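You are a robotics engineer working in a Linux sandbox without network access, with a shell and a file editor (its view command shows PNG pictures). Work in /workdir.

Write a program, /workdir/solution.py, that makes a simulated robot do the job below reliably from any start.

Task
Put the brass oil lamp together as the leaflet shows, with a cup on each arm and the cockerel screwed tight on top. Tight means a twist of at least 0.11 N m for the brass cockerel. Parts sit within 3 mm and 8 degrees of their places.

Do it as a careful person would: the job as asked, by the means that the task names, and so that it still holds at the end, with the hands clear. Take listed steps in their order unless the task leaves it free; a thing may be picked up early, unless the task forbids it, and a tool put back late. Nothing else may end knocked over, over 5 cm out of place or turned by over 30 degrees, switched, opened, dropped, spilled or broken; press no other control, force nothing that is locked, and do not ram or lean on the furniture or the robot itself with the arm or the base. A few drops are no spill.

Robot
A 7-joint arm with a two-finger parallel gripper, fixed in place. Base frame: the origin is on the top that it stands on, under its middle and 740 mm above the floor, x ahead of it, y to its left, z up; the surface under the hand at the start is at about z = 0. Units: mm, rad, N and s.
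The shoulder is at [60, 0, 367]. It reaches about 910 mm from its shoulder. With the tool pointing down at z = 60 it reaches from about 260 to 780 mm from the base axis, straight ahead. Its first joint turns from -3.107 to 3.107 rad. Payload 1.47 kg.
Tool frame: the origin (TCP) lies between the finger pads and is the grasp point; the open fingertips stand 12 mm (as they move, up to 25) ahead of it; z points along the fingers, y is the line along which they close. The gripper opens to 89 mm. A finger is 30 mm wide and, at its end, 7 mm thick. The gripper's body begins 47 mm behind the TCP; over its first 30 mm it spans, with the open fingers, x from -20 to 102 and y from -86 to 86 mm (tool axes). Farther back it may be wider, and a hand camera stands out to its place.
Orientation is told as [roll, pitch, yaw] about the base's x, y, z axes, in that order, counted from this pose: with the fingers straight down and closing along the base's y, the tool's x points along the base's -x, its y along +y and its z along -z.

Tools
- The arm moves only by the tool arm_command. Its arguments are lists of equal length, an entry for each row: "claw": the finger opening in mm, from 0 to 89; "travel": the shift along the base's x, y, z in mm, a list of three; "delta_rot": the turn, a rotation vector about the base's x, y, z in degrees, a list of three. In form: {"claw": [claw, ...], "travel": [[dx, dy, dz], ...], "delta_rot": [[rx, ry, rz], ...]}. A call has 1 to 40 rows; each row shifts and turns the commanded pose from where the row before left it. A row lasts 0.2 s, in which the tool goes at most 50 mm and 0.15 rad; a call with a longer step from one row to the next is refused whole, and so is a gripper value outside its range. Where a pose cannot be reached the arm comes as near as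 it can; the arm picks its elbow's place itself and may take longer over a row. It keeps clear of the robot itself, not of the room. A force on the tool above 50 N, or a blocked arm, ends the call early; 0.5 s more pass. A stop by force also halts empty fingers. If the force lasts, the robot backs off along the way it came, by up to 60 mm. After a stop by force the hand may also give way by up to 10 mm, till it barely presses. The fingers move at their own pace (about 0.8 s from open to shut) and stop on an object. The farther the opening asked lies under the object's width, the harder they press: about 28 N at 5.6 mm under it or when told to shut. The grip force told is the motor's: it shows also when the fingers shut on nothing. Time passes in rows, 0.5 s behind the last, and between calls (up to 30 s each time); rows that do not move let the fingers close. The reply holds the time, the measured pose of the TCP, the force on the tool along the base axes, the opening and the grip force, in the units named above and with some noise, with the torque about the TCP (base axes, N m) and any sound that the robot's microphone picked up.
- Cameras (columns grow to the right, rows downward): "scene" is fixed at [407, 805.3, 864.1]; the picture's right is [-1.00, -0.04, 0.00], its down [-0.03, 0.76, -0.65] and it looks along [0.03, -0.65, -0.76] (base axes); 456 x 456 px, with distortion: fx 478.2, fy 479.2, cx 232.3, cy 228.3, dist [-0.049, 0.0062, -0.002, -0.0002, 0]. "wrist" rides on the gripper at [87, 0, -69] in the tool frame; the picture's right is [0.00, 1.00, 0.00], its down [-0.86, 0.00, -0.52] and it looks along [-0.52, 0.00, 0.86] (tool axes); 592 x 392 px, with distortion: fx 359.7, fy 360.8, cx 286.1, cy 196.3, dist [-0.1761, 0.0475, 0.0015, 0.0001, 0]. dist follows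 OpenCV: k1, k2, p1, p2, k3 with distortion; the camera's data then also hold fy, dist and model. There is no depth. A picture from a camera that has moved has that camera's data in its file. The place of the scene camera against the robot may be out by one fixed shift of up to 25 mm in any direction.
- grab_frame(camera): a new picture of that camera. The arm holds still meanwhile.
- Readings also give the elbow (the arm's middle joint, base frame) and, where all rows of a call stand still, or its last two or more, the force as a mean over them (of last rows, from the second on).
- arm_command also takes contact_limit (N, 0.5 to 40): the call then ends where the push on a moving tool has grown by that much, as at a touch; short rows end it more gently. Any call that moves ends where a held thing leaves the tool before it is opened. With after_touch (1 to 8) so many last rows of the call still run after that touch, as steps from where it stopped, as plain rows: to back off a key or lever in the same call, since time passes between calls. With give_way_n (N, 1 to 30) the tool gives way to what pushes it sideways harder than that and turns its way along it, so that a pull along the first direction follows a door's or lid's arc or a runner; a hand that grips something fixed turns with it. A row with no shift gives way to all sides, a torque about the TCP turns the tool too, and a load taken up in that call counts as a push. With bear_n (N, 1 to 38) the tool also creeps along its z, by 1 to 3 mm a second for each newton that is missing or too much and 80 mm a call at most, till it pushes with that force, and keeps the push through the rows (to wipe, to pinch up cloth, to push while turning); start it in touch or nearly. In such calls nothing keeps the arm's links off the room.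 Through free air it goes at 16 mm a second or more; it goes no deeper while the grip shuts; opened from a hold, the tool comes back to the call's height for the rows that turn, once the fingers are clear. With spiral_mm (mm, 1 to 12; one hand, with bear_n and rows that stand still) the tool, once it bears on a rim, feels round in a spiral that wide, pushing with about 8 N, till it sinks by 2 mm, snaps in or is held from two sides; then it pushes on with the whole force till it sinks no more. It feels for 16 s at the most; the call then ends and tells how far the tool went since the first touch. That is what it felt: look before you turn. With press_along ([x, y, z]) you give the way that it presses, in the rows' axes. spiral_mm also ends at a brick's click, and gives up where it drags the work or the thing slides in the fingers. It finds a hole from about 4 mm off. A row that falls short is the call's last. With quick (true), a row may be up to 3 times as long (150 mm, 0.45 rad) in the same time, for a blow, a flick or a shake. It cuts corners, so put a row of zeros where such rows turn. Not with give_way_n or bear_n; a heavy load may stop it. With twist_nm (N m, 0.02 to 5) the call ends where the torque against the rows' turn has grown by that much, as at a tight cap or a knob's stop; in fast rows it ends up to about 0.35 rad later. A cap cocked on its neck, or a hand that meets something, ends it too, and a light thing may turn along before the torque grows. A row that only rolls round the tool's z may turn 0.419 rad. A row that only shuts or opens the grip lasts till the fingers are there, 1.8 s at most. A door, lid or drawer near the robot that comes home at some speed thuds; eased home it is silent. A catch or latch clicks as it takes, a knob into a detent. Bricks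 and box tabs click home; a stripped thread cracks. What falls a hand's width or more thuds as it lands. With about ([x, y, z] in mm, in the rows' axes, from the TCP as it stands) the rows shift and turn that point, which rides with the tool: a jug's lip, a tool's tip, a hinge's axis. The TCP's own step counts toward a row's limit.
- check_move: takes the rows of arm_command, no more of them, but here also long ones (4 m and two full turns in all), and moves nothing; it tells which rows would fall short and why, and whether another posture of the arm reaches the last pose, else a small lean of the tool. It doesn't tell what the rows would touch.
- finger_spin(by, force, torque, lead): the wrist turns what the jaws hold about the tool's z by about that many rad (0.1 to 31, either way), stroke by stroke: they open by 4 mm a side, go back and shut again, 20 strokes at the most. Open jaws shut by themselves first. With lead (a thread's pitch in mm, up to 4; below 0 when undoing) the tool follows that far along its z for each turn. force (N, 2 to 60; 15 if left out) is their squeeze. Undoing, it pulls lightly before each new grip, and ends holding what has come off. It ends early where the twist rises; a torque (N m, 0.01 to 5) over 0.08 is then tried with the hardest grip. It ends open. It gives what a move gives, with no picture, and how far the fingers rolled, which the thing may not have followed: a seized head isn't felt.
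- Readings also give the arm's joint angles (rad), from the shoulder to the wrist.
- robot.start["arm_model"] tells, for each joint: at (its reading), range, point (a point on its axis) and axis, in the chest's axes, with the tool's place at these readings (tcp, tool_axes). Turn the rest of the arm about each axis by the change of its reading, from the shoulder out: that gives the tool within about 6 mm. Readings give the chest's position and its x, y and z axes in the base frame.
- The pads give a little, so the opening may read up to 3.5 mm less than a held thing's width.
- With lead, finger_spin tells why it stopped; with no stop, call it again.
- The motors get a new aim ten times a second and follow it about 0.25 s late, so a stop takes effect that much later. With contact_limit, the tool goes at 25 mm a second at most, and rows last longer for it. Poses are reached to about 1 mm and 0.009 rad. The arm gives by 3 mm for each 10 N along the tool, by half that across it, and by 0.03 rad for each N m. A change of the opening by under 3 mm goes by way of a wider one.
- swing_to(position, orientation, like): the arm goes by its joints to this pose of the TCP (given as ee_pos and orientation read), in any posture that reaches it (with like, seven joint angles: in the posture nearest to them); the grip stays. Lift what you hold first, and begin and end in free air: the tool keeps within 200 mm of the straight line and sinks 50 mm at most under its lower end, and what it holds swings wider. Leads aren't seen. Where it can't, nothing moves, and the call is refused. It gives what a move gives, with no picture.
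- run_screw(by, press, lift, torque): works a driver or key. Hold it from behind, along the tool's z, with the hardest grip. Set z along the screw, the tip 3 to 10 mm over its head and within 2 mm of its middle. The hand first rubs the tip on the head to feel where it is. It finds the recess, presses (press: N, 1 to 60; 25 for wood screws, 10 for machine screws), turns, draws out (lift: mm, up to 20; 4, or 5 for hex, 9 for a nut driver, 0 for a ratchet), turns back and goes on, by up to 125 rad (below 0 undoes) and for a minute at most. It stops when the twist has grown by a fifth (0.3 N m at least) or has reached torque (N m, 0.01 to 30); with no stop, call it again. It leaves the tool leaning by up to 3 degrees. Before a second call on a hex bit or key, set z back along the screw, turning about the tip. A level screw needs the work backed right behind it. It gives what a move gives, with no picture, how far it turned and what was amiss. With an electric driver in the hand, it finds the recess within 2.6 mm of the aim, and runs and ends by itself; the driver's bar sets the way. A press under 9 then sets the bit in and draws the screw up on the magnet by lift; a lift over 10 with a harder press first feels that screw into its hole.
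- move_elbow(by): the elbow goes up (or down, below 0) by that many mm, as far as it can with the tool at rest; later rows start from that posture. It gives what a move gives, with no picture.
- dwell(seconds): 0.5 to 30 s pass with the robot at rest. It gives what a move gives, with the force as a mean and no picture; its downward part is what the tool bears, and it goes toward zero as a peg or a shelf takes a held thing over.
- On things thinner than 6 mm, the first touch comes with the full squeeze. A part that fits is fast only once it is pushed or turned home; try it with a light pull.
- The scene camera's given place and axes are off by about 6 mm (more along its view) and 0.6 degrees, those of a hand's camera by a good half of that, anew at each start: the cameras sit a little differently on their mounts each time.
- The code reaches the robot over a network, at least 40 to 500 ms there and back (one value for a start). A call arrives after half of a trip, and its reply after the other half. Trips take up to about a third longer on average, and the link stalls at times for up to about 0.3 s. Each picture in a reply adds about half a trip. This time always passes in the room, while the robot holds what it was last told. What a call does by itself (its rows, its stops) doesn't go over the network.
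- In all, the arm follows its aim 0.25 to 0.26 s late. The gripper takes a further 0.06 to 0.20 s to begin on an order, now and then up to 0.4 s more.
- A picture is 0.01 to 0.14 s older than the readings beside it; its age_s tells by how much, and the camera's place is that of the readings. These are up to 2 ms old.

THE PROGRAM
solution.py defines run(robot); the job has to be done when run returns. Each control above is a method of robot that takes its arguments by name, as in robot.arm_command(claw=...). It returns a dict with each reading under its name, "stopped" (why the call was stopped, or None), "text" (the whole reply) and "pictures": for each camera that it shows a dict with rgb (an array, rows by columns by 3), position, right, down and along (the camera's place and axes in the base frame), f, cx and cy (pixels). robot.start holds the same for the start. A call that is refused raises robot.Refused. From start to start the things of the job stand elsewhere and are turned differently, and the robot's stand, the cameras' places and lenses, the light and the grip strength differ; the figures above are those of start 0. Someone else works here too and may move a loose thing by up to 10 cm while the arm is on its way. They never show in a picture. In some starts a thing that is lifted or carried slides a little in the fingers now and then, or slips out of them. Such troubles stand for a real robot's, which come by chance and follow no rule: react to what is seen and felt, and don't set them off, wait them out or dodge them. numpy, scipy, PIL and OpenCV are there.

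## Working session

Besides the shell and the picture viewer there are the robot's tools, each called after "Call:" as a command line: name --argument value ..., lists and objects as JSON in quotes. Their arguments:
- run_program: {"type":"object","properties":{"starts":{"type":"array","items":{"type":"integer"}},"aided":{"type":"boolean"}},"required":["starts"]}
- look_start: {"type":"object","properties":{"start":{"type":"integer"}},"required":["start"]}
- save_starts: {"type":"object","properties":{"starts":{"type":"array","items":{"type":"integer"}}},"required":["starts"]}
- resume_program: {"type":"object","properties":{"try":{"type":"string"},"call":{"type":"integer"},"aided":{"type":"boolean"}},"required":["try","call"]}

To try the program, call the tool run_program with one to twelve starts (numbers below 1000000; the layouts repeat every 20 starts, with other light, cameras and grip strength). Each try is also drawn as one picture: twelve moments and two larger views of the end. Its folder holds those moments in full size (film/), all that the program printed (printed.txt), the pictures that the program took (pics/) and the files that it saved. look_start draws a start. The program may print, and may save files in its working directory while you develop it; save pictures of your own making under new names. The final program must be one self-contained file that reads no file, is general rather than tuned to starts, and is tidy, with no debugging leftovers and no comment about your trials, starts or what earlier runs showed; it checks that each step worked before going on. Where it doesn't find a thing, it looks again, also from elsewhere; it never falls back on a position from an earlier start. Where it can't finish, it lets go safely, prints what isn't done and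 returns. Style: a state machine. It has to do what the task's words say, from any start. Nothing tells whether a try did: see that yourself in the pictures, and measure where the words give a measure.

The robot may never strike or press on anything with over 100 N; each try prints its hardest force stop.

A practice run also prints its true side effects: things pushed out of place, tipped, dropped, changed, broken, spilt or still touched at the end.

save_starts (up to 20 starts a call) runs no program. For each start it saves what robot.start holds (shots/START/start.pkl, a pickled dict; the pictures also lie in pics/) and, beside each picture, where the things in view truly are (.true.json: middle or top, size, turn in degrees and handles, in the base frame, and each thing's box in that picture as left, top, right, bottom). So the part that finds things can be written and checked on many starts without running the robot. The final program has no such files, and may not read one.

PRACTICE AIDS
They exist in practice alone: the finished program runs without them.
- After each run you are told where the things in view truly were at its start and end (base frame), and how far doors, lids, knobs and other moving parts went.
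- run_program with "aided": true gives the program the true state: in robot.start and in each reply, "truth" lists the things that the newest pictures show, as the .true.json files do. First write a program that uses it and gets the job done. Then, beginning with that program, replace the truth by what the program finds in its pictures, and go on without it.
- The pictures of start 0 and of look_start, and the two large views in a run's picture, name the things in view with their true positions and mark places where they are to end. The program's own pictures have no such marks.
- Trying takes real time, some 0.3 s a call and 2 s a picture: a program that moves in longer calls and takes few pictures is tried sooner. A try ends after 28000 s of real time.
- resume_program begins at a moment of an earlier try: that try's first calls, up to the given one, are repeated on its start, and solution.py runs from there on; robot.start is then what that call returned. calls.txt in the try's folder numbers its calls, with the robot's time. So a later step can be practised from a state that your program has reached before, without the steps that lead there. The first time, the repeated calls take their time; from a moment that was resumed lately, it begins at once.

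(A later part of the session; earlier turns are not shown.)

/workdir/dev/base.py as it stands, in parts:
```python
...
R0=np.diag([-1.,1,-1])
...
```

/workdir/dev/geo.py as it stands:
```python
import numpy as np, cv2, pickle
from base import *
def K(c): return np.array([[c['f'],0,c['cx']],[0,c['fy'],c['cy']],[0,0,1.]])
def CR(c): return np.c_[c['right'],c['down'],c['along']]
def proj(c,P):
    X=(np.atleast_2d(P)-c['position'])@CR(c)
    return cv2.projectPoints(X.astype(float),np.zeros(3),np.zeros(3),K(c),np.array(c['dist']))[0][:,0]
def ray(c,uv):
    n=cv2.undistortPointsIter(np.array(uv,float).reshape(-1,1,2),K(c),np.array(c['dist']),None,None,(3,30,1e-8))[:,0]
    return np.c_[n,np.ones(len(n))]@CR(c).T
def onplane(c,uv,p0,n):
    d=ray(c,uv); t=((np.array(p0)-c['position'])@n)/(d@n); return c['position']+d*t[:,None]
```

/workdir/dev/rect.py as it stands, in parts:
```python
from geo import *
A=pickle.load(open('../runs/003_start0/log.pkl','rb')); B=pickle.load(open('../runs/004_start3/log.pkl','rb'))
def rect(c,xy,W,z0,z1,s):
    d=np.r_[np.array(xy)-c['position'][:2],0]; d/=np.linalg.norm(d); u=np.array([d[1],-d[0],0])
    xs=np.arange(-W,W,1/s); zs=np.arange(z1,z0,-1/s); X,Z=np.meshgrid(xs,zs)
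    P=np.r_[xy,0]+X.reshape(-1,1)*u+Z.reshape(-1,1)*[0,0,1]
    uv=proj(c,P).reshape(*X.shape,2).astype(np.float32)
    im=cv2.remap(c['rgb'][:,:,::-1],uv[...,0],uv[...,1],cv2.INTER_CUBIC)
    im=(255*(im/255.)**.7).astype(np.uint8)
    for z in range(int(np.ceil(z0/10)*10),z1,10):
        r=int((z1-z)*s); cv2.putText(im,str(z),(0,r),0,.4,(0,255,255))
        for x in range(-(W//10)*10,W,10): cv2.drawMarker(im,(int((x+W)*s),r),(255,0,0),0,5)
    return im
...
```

View /workdir/dev/v.png

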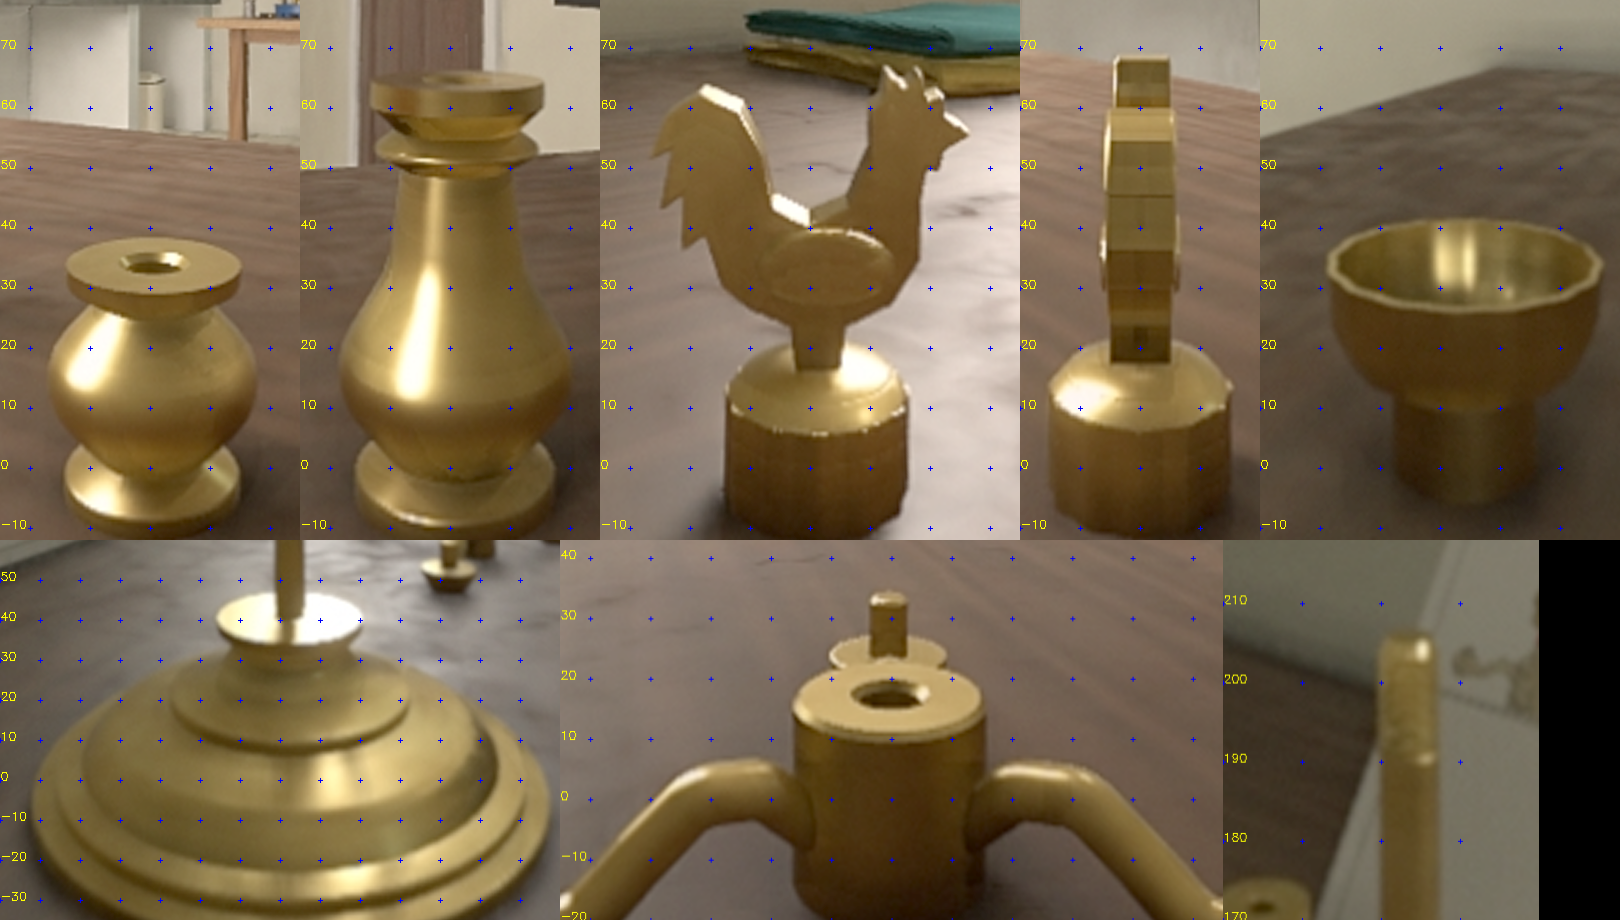

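```bash
cd /workdir/dev; cat > vis.py <<'E'
import numpy as np, cv2
from scipy.spatial.transform import Rotation as Rot
def ring(r,z,n=32,x=0.):
    a=np.arange(n)*2*np.pi/n
    return np.c_[x+r*np.cos(a),r*np.sin(a),np.full(n,z)]
def turned(profile,n=32,x=0.):
    return [np.vstack([ring(*a,n,x),ring(*b,n,x)]) for a,b in zip(profile,profile[1:])]
def Rz(a): return Rot.from_euler('z',a).as_matrix()
def tube(path,r):
    a=np.arange(10)*2*np.pi/10; path=np.array(path); t=np.gradient(path,axis=0); t/=np.linalg.norm(t,axis=1)[:,None]
    rings=[np.c_[x-tz*r*np.cos(a),r*np.sin(a),z+tx*r*np.cos(a)] for (x,z),(tx,tz) in zip(path,t)]
    return [np.vstack(p) for p in zip(rings,rings[1:])]
def slab(poly,h): return np.array([(x,y,z) for x,z in poly for y in(-h,h)],float)
class View:
    W,H=720,480
    def __init__(s,c):
        Kd=np.array([[c['f'],0,c['cx']],[0,c.get('fy',c['f']),c['cy']],[0,0,1.]])
        h,w=c['rgb'].shape[:2]; s.size=(int(w*1.2),int(h*1.2)); s.f=c['f']; s.c=np.array(s.size)/2
        Kn=np.array([[s.f,0,s.c[0]],[0,s.f,s.c[1]],[0,0,1.]])
        mx,my=cv2.initUndistortRectifyMap(Kd,np.array(c.get('dist',np.zeros(5))),None,Kn,s.size,cv2.CV_32FC1)
        s.rgb=cv2.remap(c['rgb'].astype(np.float32),mx,my,cv2.INTER_CUBIC,borderMode=cv2.BORDER_REPLICATE).clip(0,255)
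        s.valid=(mx>1)&(my>1)&(mx<w-2)&(my<h-2)
        s.R0=Rot.from_matrix(np.c_[c['right'],c['down'],c['along']]).as_matrix(); s.p0=np.array(c['position'],float)
        s.mount(np.zeros(6))
        l=np.log(cv2.GaussianBlur(s.rgb,(0,0),.7)+6); s.gb=l[...,1]-l[...,2]; s.rg=l[...,0]-l[...,1]
    def mount(s,m):
        s.R=s.R0@Rot.from_rotvec(m[3:]).as_matrix(); s.p=s.p0+s.R0@m[:3]
    def proj(s,P):
        X=(P-s.p)@s.R
        return X[...,:2]/np.maximum(X[...,2:],1)*s.f+s.c
def outline(v,pieces,R,t,gap=2.5):
    hulls=[]
    for k,p in enumerate(pieces):
        uv=v.proj(p@R.T+t); i=cv2.convexHull(uv.astype(np.float32),returnPoints=False)[:,0]; hulls.append((i,uv[i]))
    al=np.vstack([h[1] for h in hulls]); lo=al.min(0)-4; S=4
    m=np.zeros((np.minimum(al.max(0)+4-lo,1500)*S).astype(int)[::-1],np.uint8)
    for _,uv in hulls: cv2.fillConvexPoly(m,np.round((uv-lo)*S*16).astype(np.int32),1,shift=4)
    out=[]
    for k,(i,uv) in enumerate(hulls):
        e=np.roll(uv,-1,0)-uv; L=np.linalg.norm(e,axis=1)+1e-9; cum=np.r_[0,np.cumsum(L)]
        s=np.arange(gap/2,cum[-1],gap); j=np.searchsorted(cum,s)-1; f=(s-cum[j])/L[j]
        n=np.c_[e[j,1],-e[j,0]]/L[j,None]; q=uv[j]+e[j]*f[:,None]
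        o=np.clip(np.round((q+n*.6-lo)*S).astype(int),0,np.array(m.shape[::-1])-1)
        o2=np.clip(np.round((q+n*2.5-lo)*S).astype(int),0,np.array(m.shape[::-1])-1)
        ok=(m[o[:,1],o[:,0]]==0)&(m[o2[:,1],o2[:,0]]==0)
        out.append(np.c_[np.full(len(s),k),i[j],np.roll(i,-1)[j],f,n][ok])
    return np.vstack(out)
def points(pieces,o):
    V=np.vstack(pieces); off=np.cumsum([0]+[len(p) for p in pieces])[o[:,0].astype(int)]
    return V[off+o[:,1].astype(int)]*(1-o[:,3:4])+V[off+o[:,2].astype(int)]*o[:,3:4]
def edges(v,uv,n,reach):
    s=np.arange(-reach-4,reach+4.01,.5); g=(uv[:,None]+s[None,:,None]*n[:,None]).astype(np.float32)
    sm=lambda im:cv2.remap(im,g[...,0],g[...,1],cv2.INTER_LINEAR)
    gb=sm(v.gb); rgb=sm(v.rgb); ok=sm(v.valid.astype(np.float32)).min(1)>.99
    k=np.r_[np.ones(6),0,-np.ones(6)]/6
    st=cv2.filter2D(gb,-1,k[None].astype(np.float32),borderType=cv2.BORDER_REPLICATE)
    st[:,abs(s)>reach]=-1
    j=(st*(1-.3*(s/reach)**2).clip(0.1)).argmax(1); a=np.arange(len(uv)); c=st[a,j]
    d=np.zeros_like(gb); d[:,1:-1]=np.linalg.norm(rgb[:,2:]-rgb[:,:-2],axis=2)
    w=d*np.exp(-.5*((s-s[j][:,None])/1.5)**2); j=w.argmax(1).clip(2,len(s)-3)
    j=j+np.argmax([d[a,j-1],d[a,j],d[a,j+1]],0)-1
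    l,m,r=d[a,j-1],d[a,j],d[a,j+1]; off=s[j]+.5*np.clip(.5*(l-r)/np.minimum(l-2*m+r,-1e-3),-1,1)
    return off,ok&(c>.12)
E
cat > shapefit.py <<'E'
from vis import *; import pickle,json
from scipy.optimize import least_squares
np.set_printoptions(precision=2,suppress=True,linewidth=170)
P0=dict(
bead=[(14,0),(14,3),(9,6),(14,12),(16.5,18),(14,25),(9,30),(14,33),(14,36)],
column=[(16,0),(16,3),(11,6),(16,13),(18,19),(15,28),(11,38),(9,52),(13,55),(10,58),(14,62),(14,66)],
cup=[(11,0),(11,12),(17,17),(21,24),(22.7,34)],
foot=[(62,0),(62,4),(56,5),(55,9),(50,10),(44,19),(30,24),(16,31),(14,35),(18,39),(18,41),(3.9,41.1),(3.9,205)],
pan=[(45,0),(60,6),(66,13),(13,13.1),(13,22)],
branch=[(14,0),(14,24),(14,11),(24,15),(33,14),(50,3),(60,3),(5,2),(11,9),(11,12),(2.6,12.1),(2.6,25),(66,3.8)],
cock=[(14.5,0),(14.5,14),(10,19),(4,22),(-4,22),(4,22),(4,27),(-4,27),(13,31),(17,38),(17,48),(7,46),(-1,43),(-8,46),(-20,42),(-16,32),(-26,55),(-19,65),(-13,62),(24,57),(20,64),(12,68),(9,62),(5,5)])
def build(k,p):
    if k=='branch':
        X=p[12][0]; arm=tube(list(p[2:7]),p[12][1])+turned(list(p[7:12]),20,X)
        return turned(list(p[:2]))+[a@Rz(i*2*np.pi/3).T for i in range(3) for a in arm]
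    if k=='cock':
        h=p[23][0]
        return turned(list(p[:4]))+[slab(p[i],h) for i in ([4,5,6,7],[7,6,8,9,12,15],[9,10,11,12],[12,13,14,15],[13,14,16,17,18],[10,19,20,21,22,11])]
    return turned(list(p))
A=pickle.load(open('../runs/003_start0/log.pkl','rb')); B=pickle.load(open('../runs/004_start3/log.pkl','rb'))
C=pickle.load(open('../runs/002_start0/log.pkl','rb'))
objs={'cupA':('cup',353,331,0),'cupB':('cup',527,13,0),'panA':('pan',523,231,0),'colA':('column',601,126,0),'footA':('foot',400,88,0),'beadA':('bead',287,-232,0),'brA':('branch',251,-61,-41),'ckA':('cock',282,173,57),
 'beadB':('bead',177,-556,0),'ckB':('cock',154,-658,-126),'brB':('branch',330,-628,-104),'colB':('column',109,-268,0),'cupC':('cup',232,-481,0)}
obs=[(0,A[7],['cupA']),(0,A[8],['cupA']),(0,A[9],['panA','colA']),(0,A[10],['panA']),(0,A[11],['colA','cupB']),(0,A[12],['footA','cupB','beadA','brA']),(0,A[13],['footA','brA']),(0,A[14],['footA','colA','cupB','panA']),(0,A[16],['beadA','brA']),(0,A[17],['brA']),(0,A[19],['ckA','footA']),(0,C[0],['panA','colA','cupB','footA']),
 (1,B[0],['beadB','ckB']),(1,B[1],['ckB','brB']),(1,B[2],['ckB']),(1,B[3],['brB']),(1,B[4],['colB'])]
views=[View(o[1]) for o in obs]
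X={k:np.array([v[1],v[2],np.radians(v[3])],float) for k,v in objs.items()}; X['brA'][:2]=[251,-63]; X['brA'][2]=np.radians(-41)
try: P,X,M=pickle.load(open('shape.pkl','rb'))
except: P={k:np.array(v,float) for k,v in P0.items()}; M=np.zeros((2,6))
def pack(): return np.concatenate([M.ravel()]+[X[k] for k in X]+[P[k].ravel() for k in P])
def unpack(x):
    M=x[:12].reshape(2,6); i=12; Xn={};Pn={}
    for k in X: Xn[k]=x[i:i+3]; i+=3
    for k in P: Pn[k]=x[i:i+P[k].size].reshape(-1,2); i+=P[k].size
    return Pn,Xn,M
def draw(sel):
    ims=[]
    for vi,k in sel:
        v=views[vi]; v.mount(M[obs[vi][0]]); pc=build(objs[k][0],P[objs[k][0]]); R=Rz(X[k][2]); t=np.r_[X[k][:2],0]
        o=outline(v,pc,R,t); uv=v.proj(points(pc,o)@R.T+t); lo=np.maximum(uv.min(0)-8,0).astype(int); hi=np.minimum(uv.max(0)+8,v.size).astype(int); s=300/max(hi-lo)
        im=cv2.resize((255*(v.rgb[lo[1]:hi[1],lo[0]:hi[0],::-1]/255)**.7).astype(np.uint8),None,fx=s,fy=s,interpolation=cv2.INTER_CUBIC)
        for q in (uv-lo+.5)*s-.5: cv2.circle(im,tuple(np.round(q).astype(int).tolist()),1,(255,0,0),-1)
        im=im[:300,:300][::-1,::-1]; ims.append(cv2.copyMakeBorder(im,0,300-im.shape[0],0,300-im.shape[1],0))
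    cv2.imwrite('v.png',np.vstack([np.hstack(ims[i:i+6]) for i in range(0,len(ims),6)]))
if __name__=='__main__':
  import sys
  for reach,free in eval(sys.argv[1]):
    D=[]
    for (m,_,ks),v in zip(obs,views):
        v.mount(M[m])
        for k in ks:
            pc=build(objs[k][0],P[objs[k][0]]); R=Rz(X[k][2]); t=np.r_[X[k][:2],0]
            o=outline(v,pc,R,t); uv=v.proj(points(pc,o)@R.T+t); off,ok=edges(v,uv,o[:,4:],reach)
            D.append((m,v,k,o[ok],(uv+off[:,None]*o[:,4:])[ok]))
    x0=pack(); pr=np.concatenate([np.array(v,float).ravel() for v in P0.values()])
    w=np.concatenate([np.array([(1/2,1/2 if (z not in(0,205,36,66,34,22)) else 20) for r,z in v]).ravel() for v in P0.values()])*(1 if free else 50)
    def res(x):
        Pn,Xn,Mn=unpack(x); pcs={k:build(k,Pn[k]) for k in Pn}; r=[]
        for m,v,k,o,y in D:
            v.mount(Mn[m]); r.append(((v.proj(points(pcs[objs[k][0]],o)@Rz(Xn[k][2]).T+np.r_[Xn[k][:2],0])-y)*o[:,4:]).sum(1))
        return np.concatenate(r+[(x[-len(pr):]-pr)*w,(Mn/[4,4,4,.006,.006,.006]).ravel()]+[(Xn[k]-X[k])*.01 for k in X])
    nd=sum(len(d[3]) for d in D); x=x0.copy(); r=res(x); J=np.array([(res(x+1e-4*e)-r)/1e-4 for e in np.eye(len(x))]).T
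    dx=np.zeros(len(x))
    for it in range(8):
        e=r+J@dx; W=np.ones(len(r)); W[:nd]=1/(1+(e[:nd]/max(.6,reach/(3+it)))**2)
        dx=-np.linalg.solve(J.T@(J*W[:,None]),J.T@(W*r))
    P,X,M=unpack(x+dx); print(reach,nd,np.median(abs(res(x+dx)[:nd])))
  print(M[:,:3],np.degrees(M[:,3:])); print({k:np.round(v*[1,1,57.3],1).tolist() for k,v in X.items()})
  for k in P: print(k,[tuple(a) for a in np.round(P[k],1).tolist()])
  pickle.dump((P,X,M),open('shape.pkl','wb'))
  draw([(0,'cupA'),(2,'panA'),(3,'panA'),(6,'footA'),(5,'footA'),(9,'brA'),(12,'beadB'),(13,'ckB'),(14,'ckB'),(15,'brB'),(16,'colB'),(10,'ckA')])
E
rm -f shape.pkl; time python3 shapefit.py "[(14,0),(10,0),(8,0),(6,1),(4,1),(3,1),(3,1)]"
```

```text
14 5922 1.1218387542694832
10 6287 1.0827795202492685
8 6397 1.0492640992628464
6 6477 0.5244967152664805
4 6618 0.48746504826915926
3 6581 0.4518599236697689
3 6559 0.45333746250778356
[[ 3.2  -1.51 -1.53]
 [-0.03  0.33  3.66]] [[-0.05  0.07  0.2 ]
 [-0.5  -0.05 -0.36]]
{'cupA': [353.4, 330.7, 4.6], 'cupB': [527.5, 12.3, -11.6], 'panA': [523.8, 230.2, -0.1], 'colA': [601.7, 124.9, 24.4], 'footA': [401.0, 87.9, 0.3], 'beadA': [288.1, -233.0, 45.6], 'brA': [246.6, -72.4, -65.6], 'ckA': [283.5, 174.0, 57.0], 'beadB': [177.6, -555.0, 15.2], 'ckB': [153.0, -658.8, -126.5], 'brB': [334.2, -611.7, -103.6], 'colB': [110.4, -267.5, -10.5], 'cupC': [232.0, -481.0, 0.0]}
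bead [(14.0, -0.0), (13.9, 2.9), (8.9, 6.1), (15.4, 13.0), (17.0, 18.7), (15.0, 23.5), (9.0, 29.8), (13.8, 32.8), (13.9, 36.0)]
column [(15.7, 0.0), (16.0, 3.9), (10.8, 6.4), (17.3, 14.6), (19.1, 20.3), (15.8, 27.6), (10.8, 36.4), (8.9, 51.7), (13.4, 55.0), (10.0, 58.1), (14.1, 62.3), (13.9, 66.0)]
cup [(12.2, -0.0), (11.7, 13.4), (18.9, 17.9), (22.0, 24.0), (21.5, 34.0)]
foot [(62.3, -0.0), (62.0, 4.2), (56.0, 5.0), (55.9, 8.9), (50.0, 10.0), (45.1, 15.6), (29.7, 22.3), (15.6, 31.1), (15.4, 33.8), (18.3, 40.1), (18.3, 40.2), (3.8, 41.1), (3.9, 205.0)]
pan [(45.0, 0.0), (67.0, 13.2), (67.5, 14.7), (13.0, 13.1), (13.0, 22.0)]
branch [(14.0, 0.0), (13.9, 21.4), (13.3, 10.9), (21.9, 17.3), (30.7, 16.2), (44.3, 5.4), (60.3, 2.8), (6.7, 2.4), (10.9, 8.4), (10.7, 10.7), (3.9, 11.9), (3.9, 20.9), (64.1, 3.4)]
cock [(14.9, 0.0), (14.9, 15.3), (12.1, 18.7), (3.3, 22.0), (-3.8, 22.0), (4.1, 22.0), (4.3, 27.6), (-4.1, 27.5), (12.0, 31.6), (16.1, 38.4), (16.3, 50.3), (6.0, 47.6), (-3.3, 41.4), (-7.2, 44.0), (-20.4, 43.4), (-13.7, 32.5), (-25.0, 57.0), (-20.5, 64.6), (-12.5, 58.9), (23.9, 58.4), (19.4, 62.9), (12.3, 67.5), (9.2, 62.2), (4.8, 5.0)]
real	0m32.359s
user	0m32.823s
sys	0m1.428s
```

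View /workdir/dev/v.png

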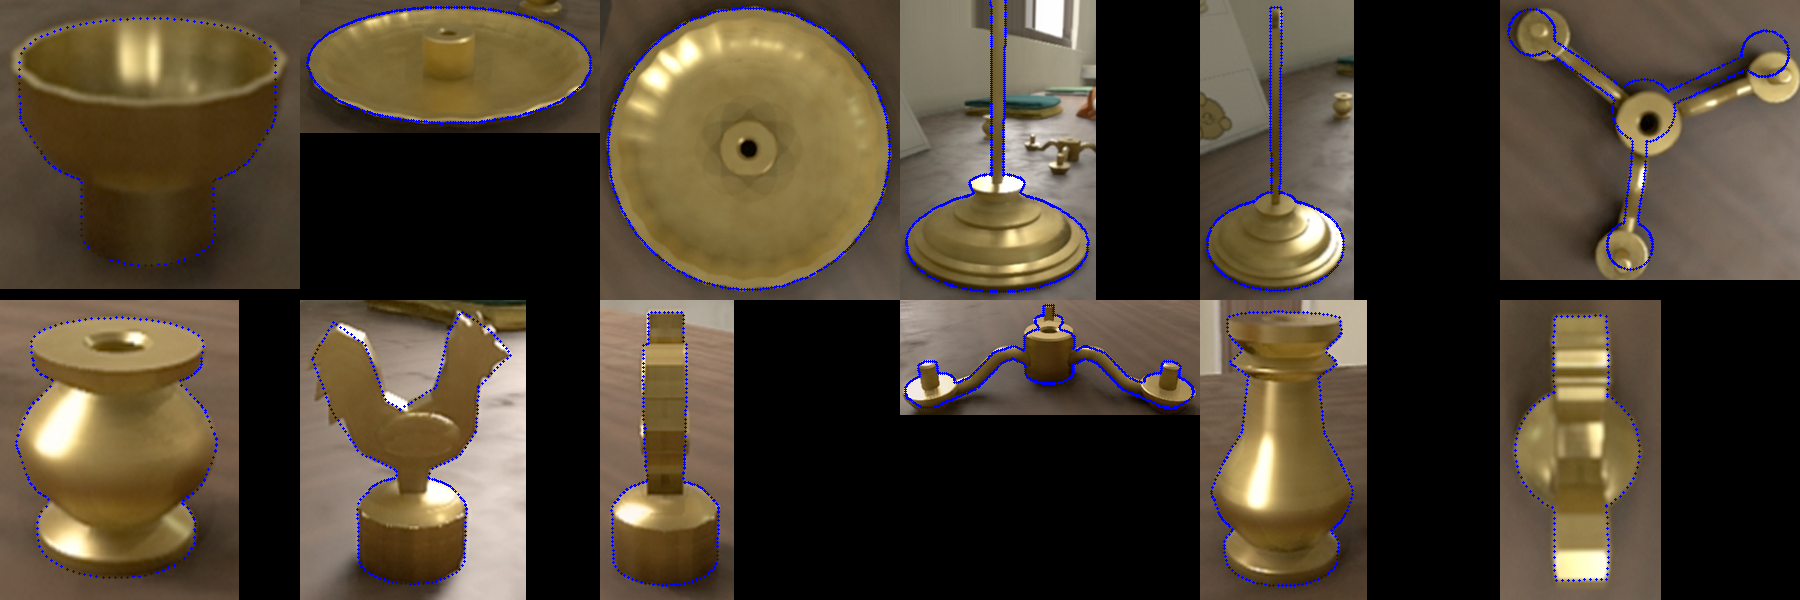

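```bash
cd /workdir/dev; python3 - <<'E'
from vis import *; import pickle
np.set_printoptions(precision=2,suppress=True,linewidth=170)
ims=[]
for i in range(20):
    st=pickle.load(open(f'../shots/{i}/start.pkl','rb')); out=[]
    for cam in('wrist','scene'):
        v=View(st['pictures'][cam]); m=v.valid&(v.rg>.15)&(v.gb<.45)
        pap=v.valid&(v.rg<.1)&(v.gb<.4)&(v.rgb[...,1]>70)
        b=v.valid&(v.gb>.55)
        out+=[np.percentile(v.gb[m],[50,97]),np.median(v.rg[m]).round(2),np.median(v.gb[pap]).round(2),np.median(v.rg[pap]).round(2),np.percentile(v.rg[b],[5,95]),'|']
        if (cam,i) in[('wrist',3),('wrist',6),('wrist',9),('wrist',13),('scene',7),('scene',13)]:
            g=cv2.applyColorMap((np.clip(v.gb,0,.8)*318).astype(np.uint8),cv2.COLORMAP_TURBO); g[~v.valid]=0
            ims.append(cv2.resize(g[30:-30,30:-30],(560,360)))
    print(i,*out)
cv2.imwrite('v.png',np.vstack([np.hstack(ims[:3]),np.hstack(ims[3:])]))
E
```

```text
0 [0.37 0.42] 0.25 0.19 0.05 [0.17 0.31] | [0.32 0.42] 0.22 0.19 0.04 [0.15 0.32] |
1 [0.31 0.39] 0.26 0.24 0.08 [0.18 0.42] | [0.3  0.43] 0.25 0.2 0.08 [0.19 0.4 ] |
2 [0.31 0.39] 0.22 0.2 0.03 [0.15 0.27] | [0.32 0.43] 0.23 0.23 0.04 [0.17 0.68] |
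3 [0.31 0.44] 0.28 0.21 0.1 [0.22 0.47] | [0.31 0.4 ] 0.21 0.24 0.01 [0.13 0.34] |
4 [0.33 0.41] 0.26 0.19 0.06 [0.18 0.34] | [0.29 0.43] 0.26 0.19 0.09 [0.2  0.61] |
5 [0.32 0.4 ] 0.25 0.22 0.07 [0.17 0.41] | [0.32 0.43] 0.23 0.22 0.05 [0.15 0.33] |
6 [0.37 0.44] 0.25 0.18 0.05 [0.16 0.33] | [0.34 0.44] 0.23 0.25 0.05 [0.15 0.36] |
7 [0.32 0.4 ] 0.24 0.18 0.05 [0.16 0.35] | [0.34 0.43] 0.28 0.24 0.09 [0.2  0.45] |
8 [0.31 0.39] 0.24 0.18 0.04 [0.16 0.32] | [0.32 0.43] 0.24 0.23 0.06 [0.16 0.57] |
9 [0.32 0.38] 0.16 0.14 -0.0 [0.08 0.24] | [0.32 0.41] 0.22 0.22 0.04 [0.16 0.64] |
10 [0.33 0.4 ] 0.24 0.18 0.05 [0.16 0.38] | [0.33 0.43] 0.26 0.22 0.08 [0.19 0.34] |
11 [0.31 0.38] 0.24 0.19 0.05 [0.17 0.35] | [0.33 0.43] 0.28 0.18 0.09 [0.21 0.6 ] |
12 [0.35 0.4 ] 0.24 0.17 0.05 [0.16 0.33] | [0.32 0.39] 0.2 0.19 0.02 [0.13 0.35] |
13 [0.31 0.38] 0.25 0.24 0.08 [0.18 0.38] | [0.32 0.43] 0.25 0.22 0.07 [0.18 0.34] |
14 [0.36 0.43] 0.31 0.19 0.07 [0.23 0.42] | [0.34 0.43] 0.24 0.24 0.07 [0.17 0.65] |
15 [0.34 0.42] 0.27 0.2 0.08 [0.2  0.35] | [0.34 0.44] 0.26 0.22 0.07 [0.19 0.34] |
16 [0.32 0.44] 0.28 0.18 0.04 [0.23 0.42] | [0.3 0.4] 0.21 0.2 0.01 [0.14 0.35] |
17 [0.32 0.4 ] 0.24 0.16 0.04 [0.16 0.29] | [0.3  0.39] 0.19 0.16 0.01 [0.11 0.49] |
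18 [0.31 0.39] 0.22 0.21 0.04 [0.15 0.3 ] | [0.32 0.43] 0.25 0.21 0.06 [0.19 0.56] |
19 [0.27 0.34] 0.22 0.17 0.04 [0.15 0.58] | [0.31 0.4 ] 0.26 0.21 0.06 [0.18 0.36] |
```

View /workdir/dev/v.png

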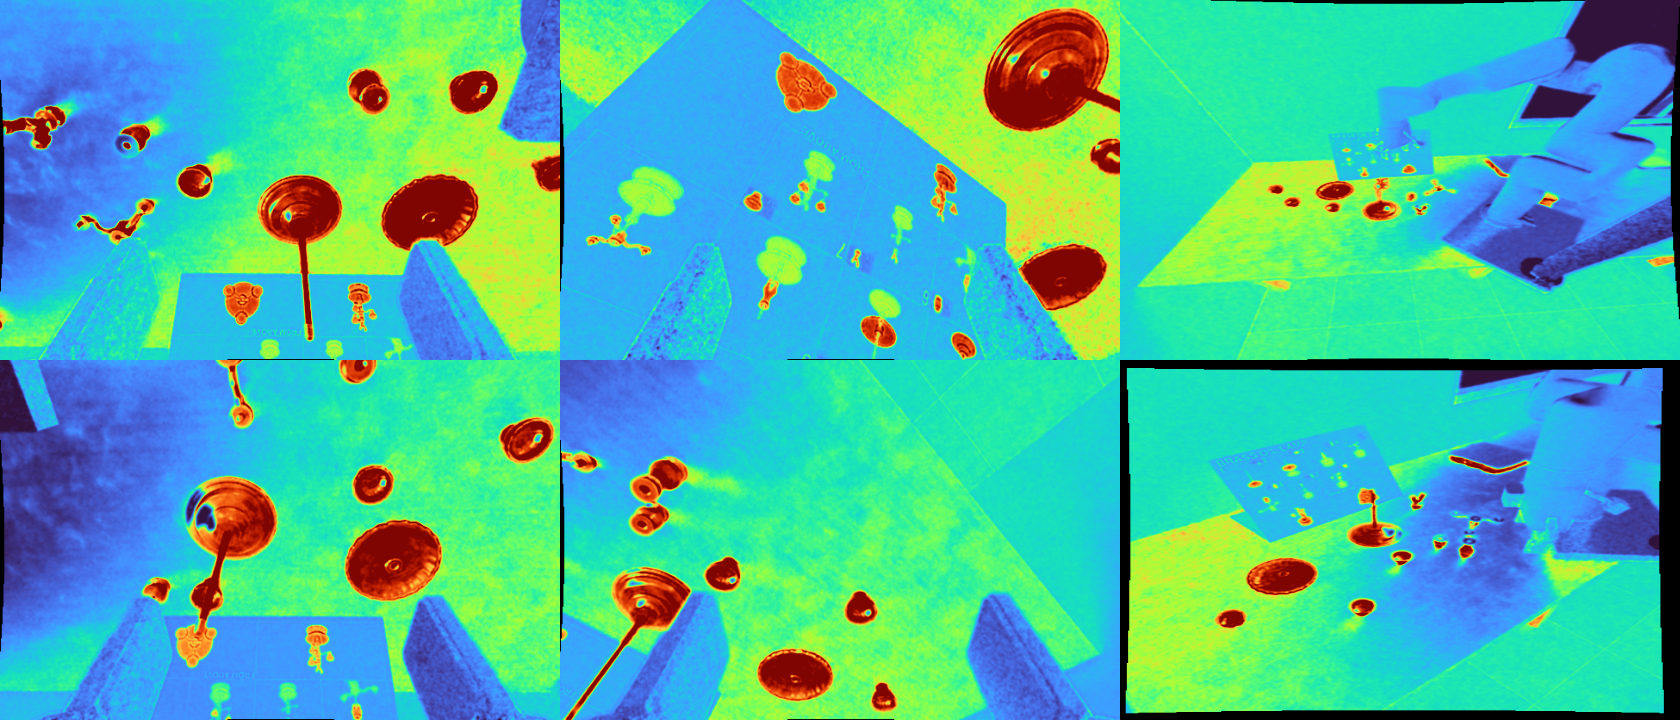

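```bash
cd /workdir/dev; python3 - <<'E'
s=open('vis.py').read()
s=s[:s.index('def edges')]+'''def edges(v,uv,n,reach):
    s=np.arange(-reach-4,reach+4.01,.5); g=(uv[:,None]+s[None,:,None]*n[:,None]).astype(np.float32)
    sm=lambda im:cv2.remap(im,g[...,0],g[...,1],cv2.INTER_LINEAR)
    rgb=sm(v.rgb); ok=sm(v.valid.astype(np.float32)).min(1)>.99
    k=np.r_[np.ones(7)/7,0,0,-np.ones(6)/6]
    st=cv2.filter2D(sm(v.brass),-1,k[None].astype(np.float32),borderType=cv2.BORDER_REPLICATE)
    d=np.zeros_like(st); d[:,1:-1]=np.linalg.norm(np.sqrt(rgb[:,2:])-np.sqrt(rgb[:,:-2]),axis=2)
    peak=(d>=np.roll(d,1,1))&(d>np.roll(d,-1,1))&(abs(s)<=reach)
    w=peak*st.clip(0)*d/(d+.7)*(1-.3*(s/reach)**2); j=w.argmax(1).clip(1,len(s)-2); a=np.arange(len(uv))
    l,m,r=d[a,j-1],d[a,j],d[a,j+1]; off=s[j]+.5*np.clip(.5*(l-r)/np.minimum(l-2*m+r,-1e-3),-1,1)
    return off,ok&(w[a,j]>.1)
'''
s=s.replace("s.rg=l[...,0]-l[...,1]\n","""s.rg=l[...,0]-l[...,1]
        bg=cv2.medianBlur((s.gb.clip(0,.38)*600).astype(np.uint8),61)/600
        s.brass=np.clip((s.gb-.36-.42*bg)/.16+.5,0,1)
        s.brass=np.maximum(s.brass,np.clip((s.rgb[...,0]-215)/25,0,1)*np.clip((s.rgb[...,0]-s.rgb[...,2])/40+.4,0,1)).astype(np.float32)
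""")
open('vis.py','w').write(s)
s=open('shapefit.py').read()
s=s.replace("X['brA'][:2]=[251,-63]; X['brA'][2]=np.radians(-41)","X['brA']=np.array([240,-72,np.radians(-71)]); X['brB']=np.array([334,-612,np.radians(-104)])")
s=s.replace("branch=[(14,0),(14,24),(14,11),(24,15),(33,14),(50,3),(60,3),(5,2),(11,9),(11,12),(2.6,12.1),(2.6,25),(66,3.8)]","branch=[(14,0),(14,26),(13,12),(22,17),(31,16),(46,5),(60,3),(6,2),(11,8),(11,11),(3.5,11.1),(3.5,21),(66,3.6)]").replace("(0,205,36,66,34,22)","(0,205,36,66,34,22,26)")
s=s.replace("pan=[(45,0),(60,6),(66,13),(13,13.1),(13,22)]","pan=[(45,0),(60,6),(66.5,14),(13,14.1),(13,22)]")
open('shapefit.py','w').write(s)
E
rm -f shape.pkl; time python3 shapefit.py "[(14,0),(10,0),(8,0),(6,1),(4,1),(3,1),(3,1),(3,1)]"
```

```text
14 6943 0.959625063911753
10 6988 0.8560283054048508
8 6954 0.8838388439965175
6 6956 0.5365234205991737
4 7220 0.49283400421129375
3 7196 0.45387955875616026
3 7257 0.44526984070916764
3 7299 0.4410382377569947
[[ 3.09 -1.43 -1.62]
 [ 0.31  0.9   3.19]] [[-0.05  0.05  0.24]
 [-0.33 -0.09 -0.3 ]]
{'cupA': [353.6, 330.7, -5.5], 'cupB': [527.4, 12.5, 1.0], 'panA': [524.4, 230.4, -0.5], 'colA': [601.6, 124.7, 6.3], 'footA': [400.8, 87.8, -0.7], 'beadA': [287.9, -233.2, 62.3], 'brA': [241.1, -74.3, -70.9], 'ckA': [283.8, 174.1, 57.0], 'beadB': [177.3, -555.5, -2.3], 'ckB': [153.5, -658.7, -126.4], 'brB': [334.5, -611.8, -103.7], 'colB': [109.9, -267.4, -10.3], 'cupC': [232.0, -481.0, 0.0]}
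bead [(14.2, -0.0), (14.2, 1.2), (8.8, 5.9), (15.2, 12.6), (16.9, 17.0), (14.6, 23.9), (8.4, 29.7), (13.9, 32.9), (14.1, 36.0)]
column [(16.3, -0.0), (16.2, 3.5), (10.5, 6.6), (17.1, 14.2), (19.2, 20.2), (14.6, 28.1), (10.8, 35.4), (8.6, 51.6), (13.4, 55.0), (9.7, 58.1), (13.9, 62.0), (14.1, 66.0)]
cup [(12.1, -0.0), (11.6, 13.6), (19.1, 18.1), (22.1, 24.1), (23.0, 34.0)]
foot [(62.2, -0.0), (62.5, 3.8), (56.0, 5.0), (55.0, 9.0), (49.7, 9.7), (42.4, 18.9), (30.1, 24.1), (16.5, 31.6), (14.4, 34.9), (18.4, 40.3), (18.4, 40.3), (3.7, 41.1), (3.9, 205.0)]
pan [(45.0, 0.0), (66.9, 11.2), (68.1, 14.6), (13.0, 14.1), (13.0, 22.0)]
branch [(14.0, 0.0), (13.6, 26.0), (13.4, 11.8), (22.0, 17.5), (30.1, 17.5), (44.8, 5.9), (60.0, 5.1), (8.6, 1.6), (12.3, 9.4), (12.1, 9.9), (3.9, 11.1), (3.9, 21.4), (64.2, 3.8)]
cock [(14.8, 0.0), (14.9, 14.8), (12.5, 17.6), (2.5, 22.0), (-3.6, 22.0), (4.1, 22.0), (4.4, 27.6), (-4.1, 27.5), (11.9, 31.6), (16.2, 38.3), (16.3, 50.4), (5.0, 44.7), (1.5, 41.8), (-8.1, 47.3), (-18.4, 43.1), (-14.3, 33.0), (-26.7, 56.8), (-18.7, 64.7), (-12.9, 62.3), (23.8, 58.4), (18.9, 64.1), (11.9, 67.5), (10.3, 61.3), (4.9, 5.0)]
real	0m32.816s
user	0m34.277s
sys	0m0.983s
```

View /workdir/dev/v.png

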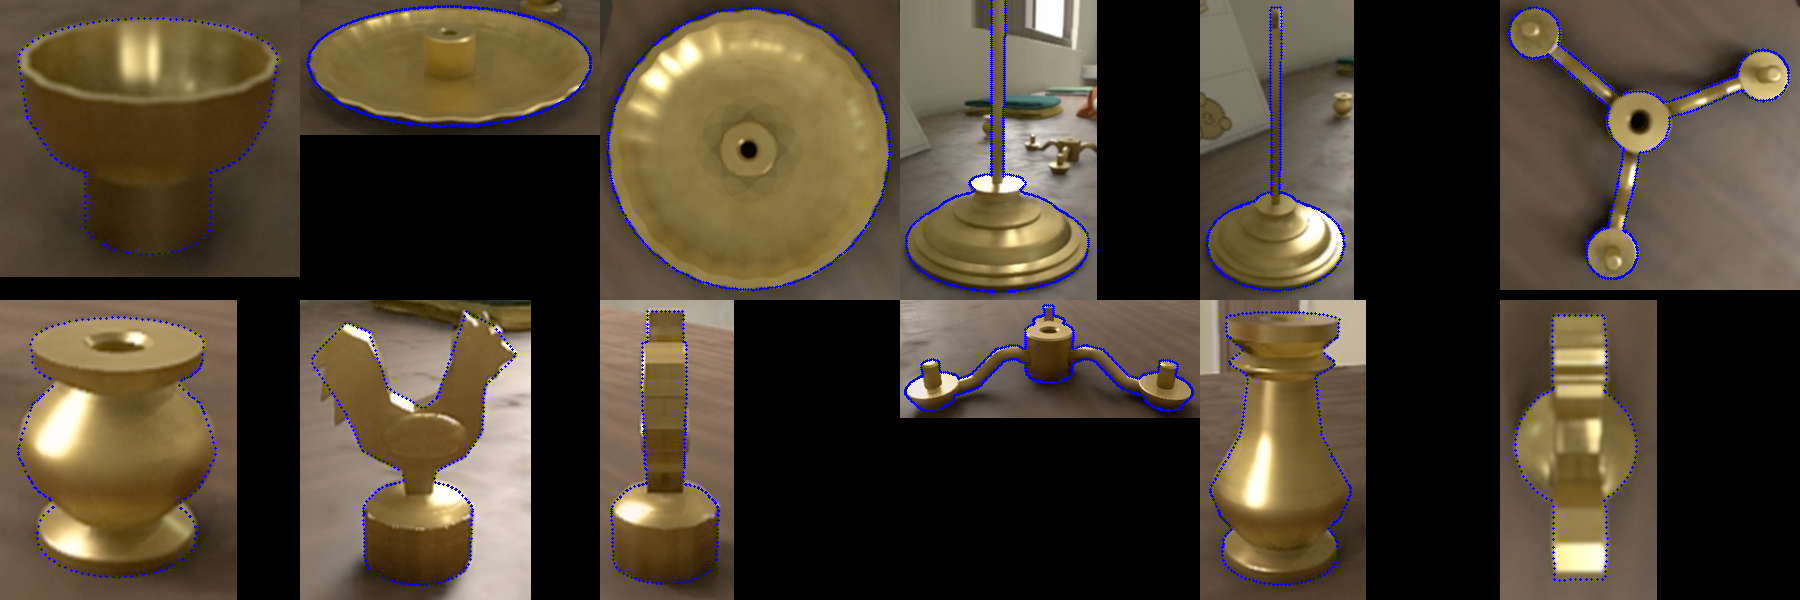

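```bash
cd /workdir/dev; python3 - <<'E'
from geo import *; import json
np.set_printoptions(precision=0,suppress=True,linewidth=170)
S=lambda i:pickle.load(open(f'../shots/{i}/start.pkl','rb'))['pictures']
Z=np.array([0,0,1.])
def f(i,pts,z,ox=0,oy=0,cam='scene'): print(i,z,onplane(S(i)[cam],np.array(pts)-[ox,oy],[0,0,z],Z)[:,:2].tolist().__repr__() if 0 else np.round(onplane(S(i)[cam],np.array(pts)-[ox,oy],[0,0,z],Z)[:,:2]).tolist())
print('plate'); f(14,[(1228,45),(1260,171),(1273,88)],100,912,0); f(10,[(1209,984),(1253,1100),(1254,1018),(1335,1058)],100,912,912); f(2,[(1080,383),(1250,388),(1137,455)],100,912,0); f(18,[(1201,712),(1226,779),(1305,778),(1293,768),(1226,732)],100,912,456); f(3,[(1408,178),(1443,222),(1554,180),(1415,155)],100,1368,0)
print('table corners'); f(2,[(1163,95),(975,192)],0,912,0); f(7,[(1476,661),(1390,817)],0,1368,456); f(16,[(188,601)],0,0,456); f(18,[(1037,668),(958,779)],0,912,456); f(19,[(1706,577)],0,1368,456); f(3,[(1650,117)],0,1368,0)
# leaflet in start 0
A=pickle.load(open('../runs/002_start0/log.pkl','rb'))
def tri(obs):
    M=np.zeros((3,3));b=np.zeros(3)
    for c,uv in obs:
        d=ray(c,[uv])[0]; d/=np.linalg.norm(d); P=np.eye(3)-np.outer(d,d); M+=P;b+=P@c['position']
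    return np.linalg.solve(M,b)
un=lambda u,v,o:(591-(u-o)/1.5,391-v/1.5)
a=onplane(A[2],[un(283,561,0)],[0,0,0],Z)[0]; b=onplane(A[3],[un(1523,564,888)],[0,0,0],Z)[0]; print('bottom',a,b,np.linalg.norm(a-b))
u=(b-a)/np.linalg.norm(b-a); n=np.array([-u[1],u[0],0]); 
t=onplane(A[3],[un(1566,50,888)],b,u)[0]; print('top',t,(t-b)@n,t[2]); print((np.array([614,-100,0])-(a+b)/2)@np.c_[u,n])
E
```

```text
plate
14 100 [[118.0, -155.0], [120.0, 196.0], [36.0, -14.0]]
10 100 [[135.0, -116.0], [125.0, 224.0], [50.0, 11.0], [-119.0, 173.0]]
2 100 [[123.0, 182.0], [-146.0, -156.0], [-107.0, 171.0]]
18 100 [[148.0, -103.0], [146.0, 212.0], [-97.0, 221.0], [-80.0, 183.0], [82.0, 15.0]]
3 100 [[-128.0, 67.0], [-106.0, -140.0], [155.0, -114.0], [-88.0, 169.0]]
table corners
2 0 [[924.0, -709.0], [928.0, 91.0]]
7 0 [[1193.0, 267.0], [635.0, 813.0]]
16 0 [[653.0, 328.0]]
18 0 [[1062.0, -693.0], [1044.0, 130.0]]
19 0 [[-251.0, 669.0]]
3 0 [[674.0, 221.0]]
bottom [696. 111.  -0.] [ 396. -188.    0.] 423.5454087495782
top [ 514. -307.  259.] 168.03604246836997 259.37090236420863
[-5. 92.]
```

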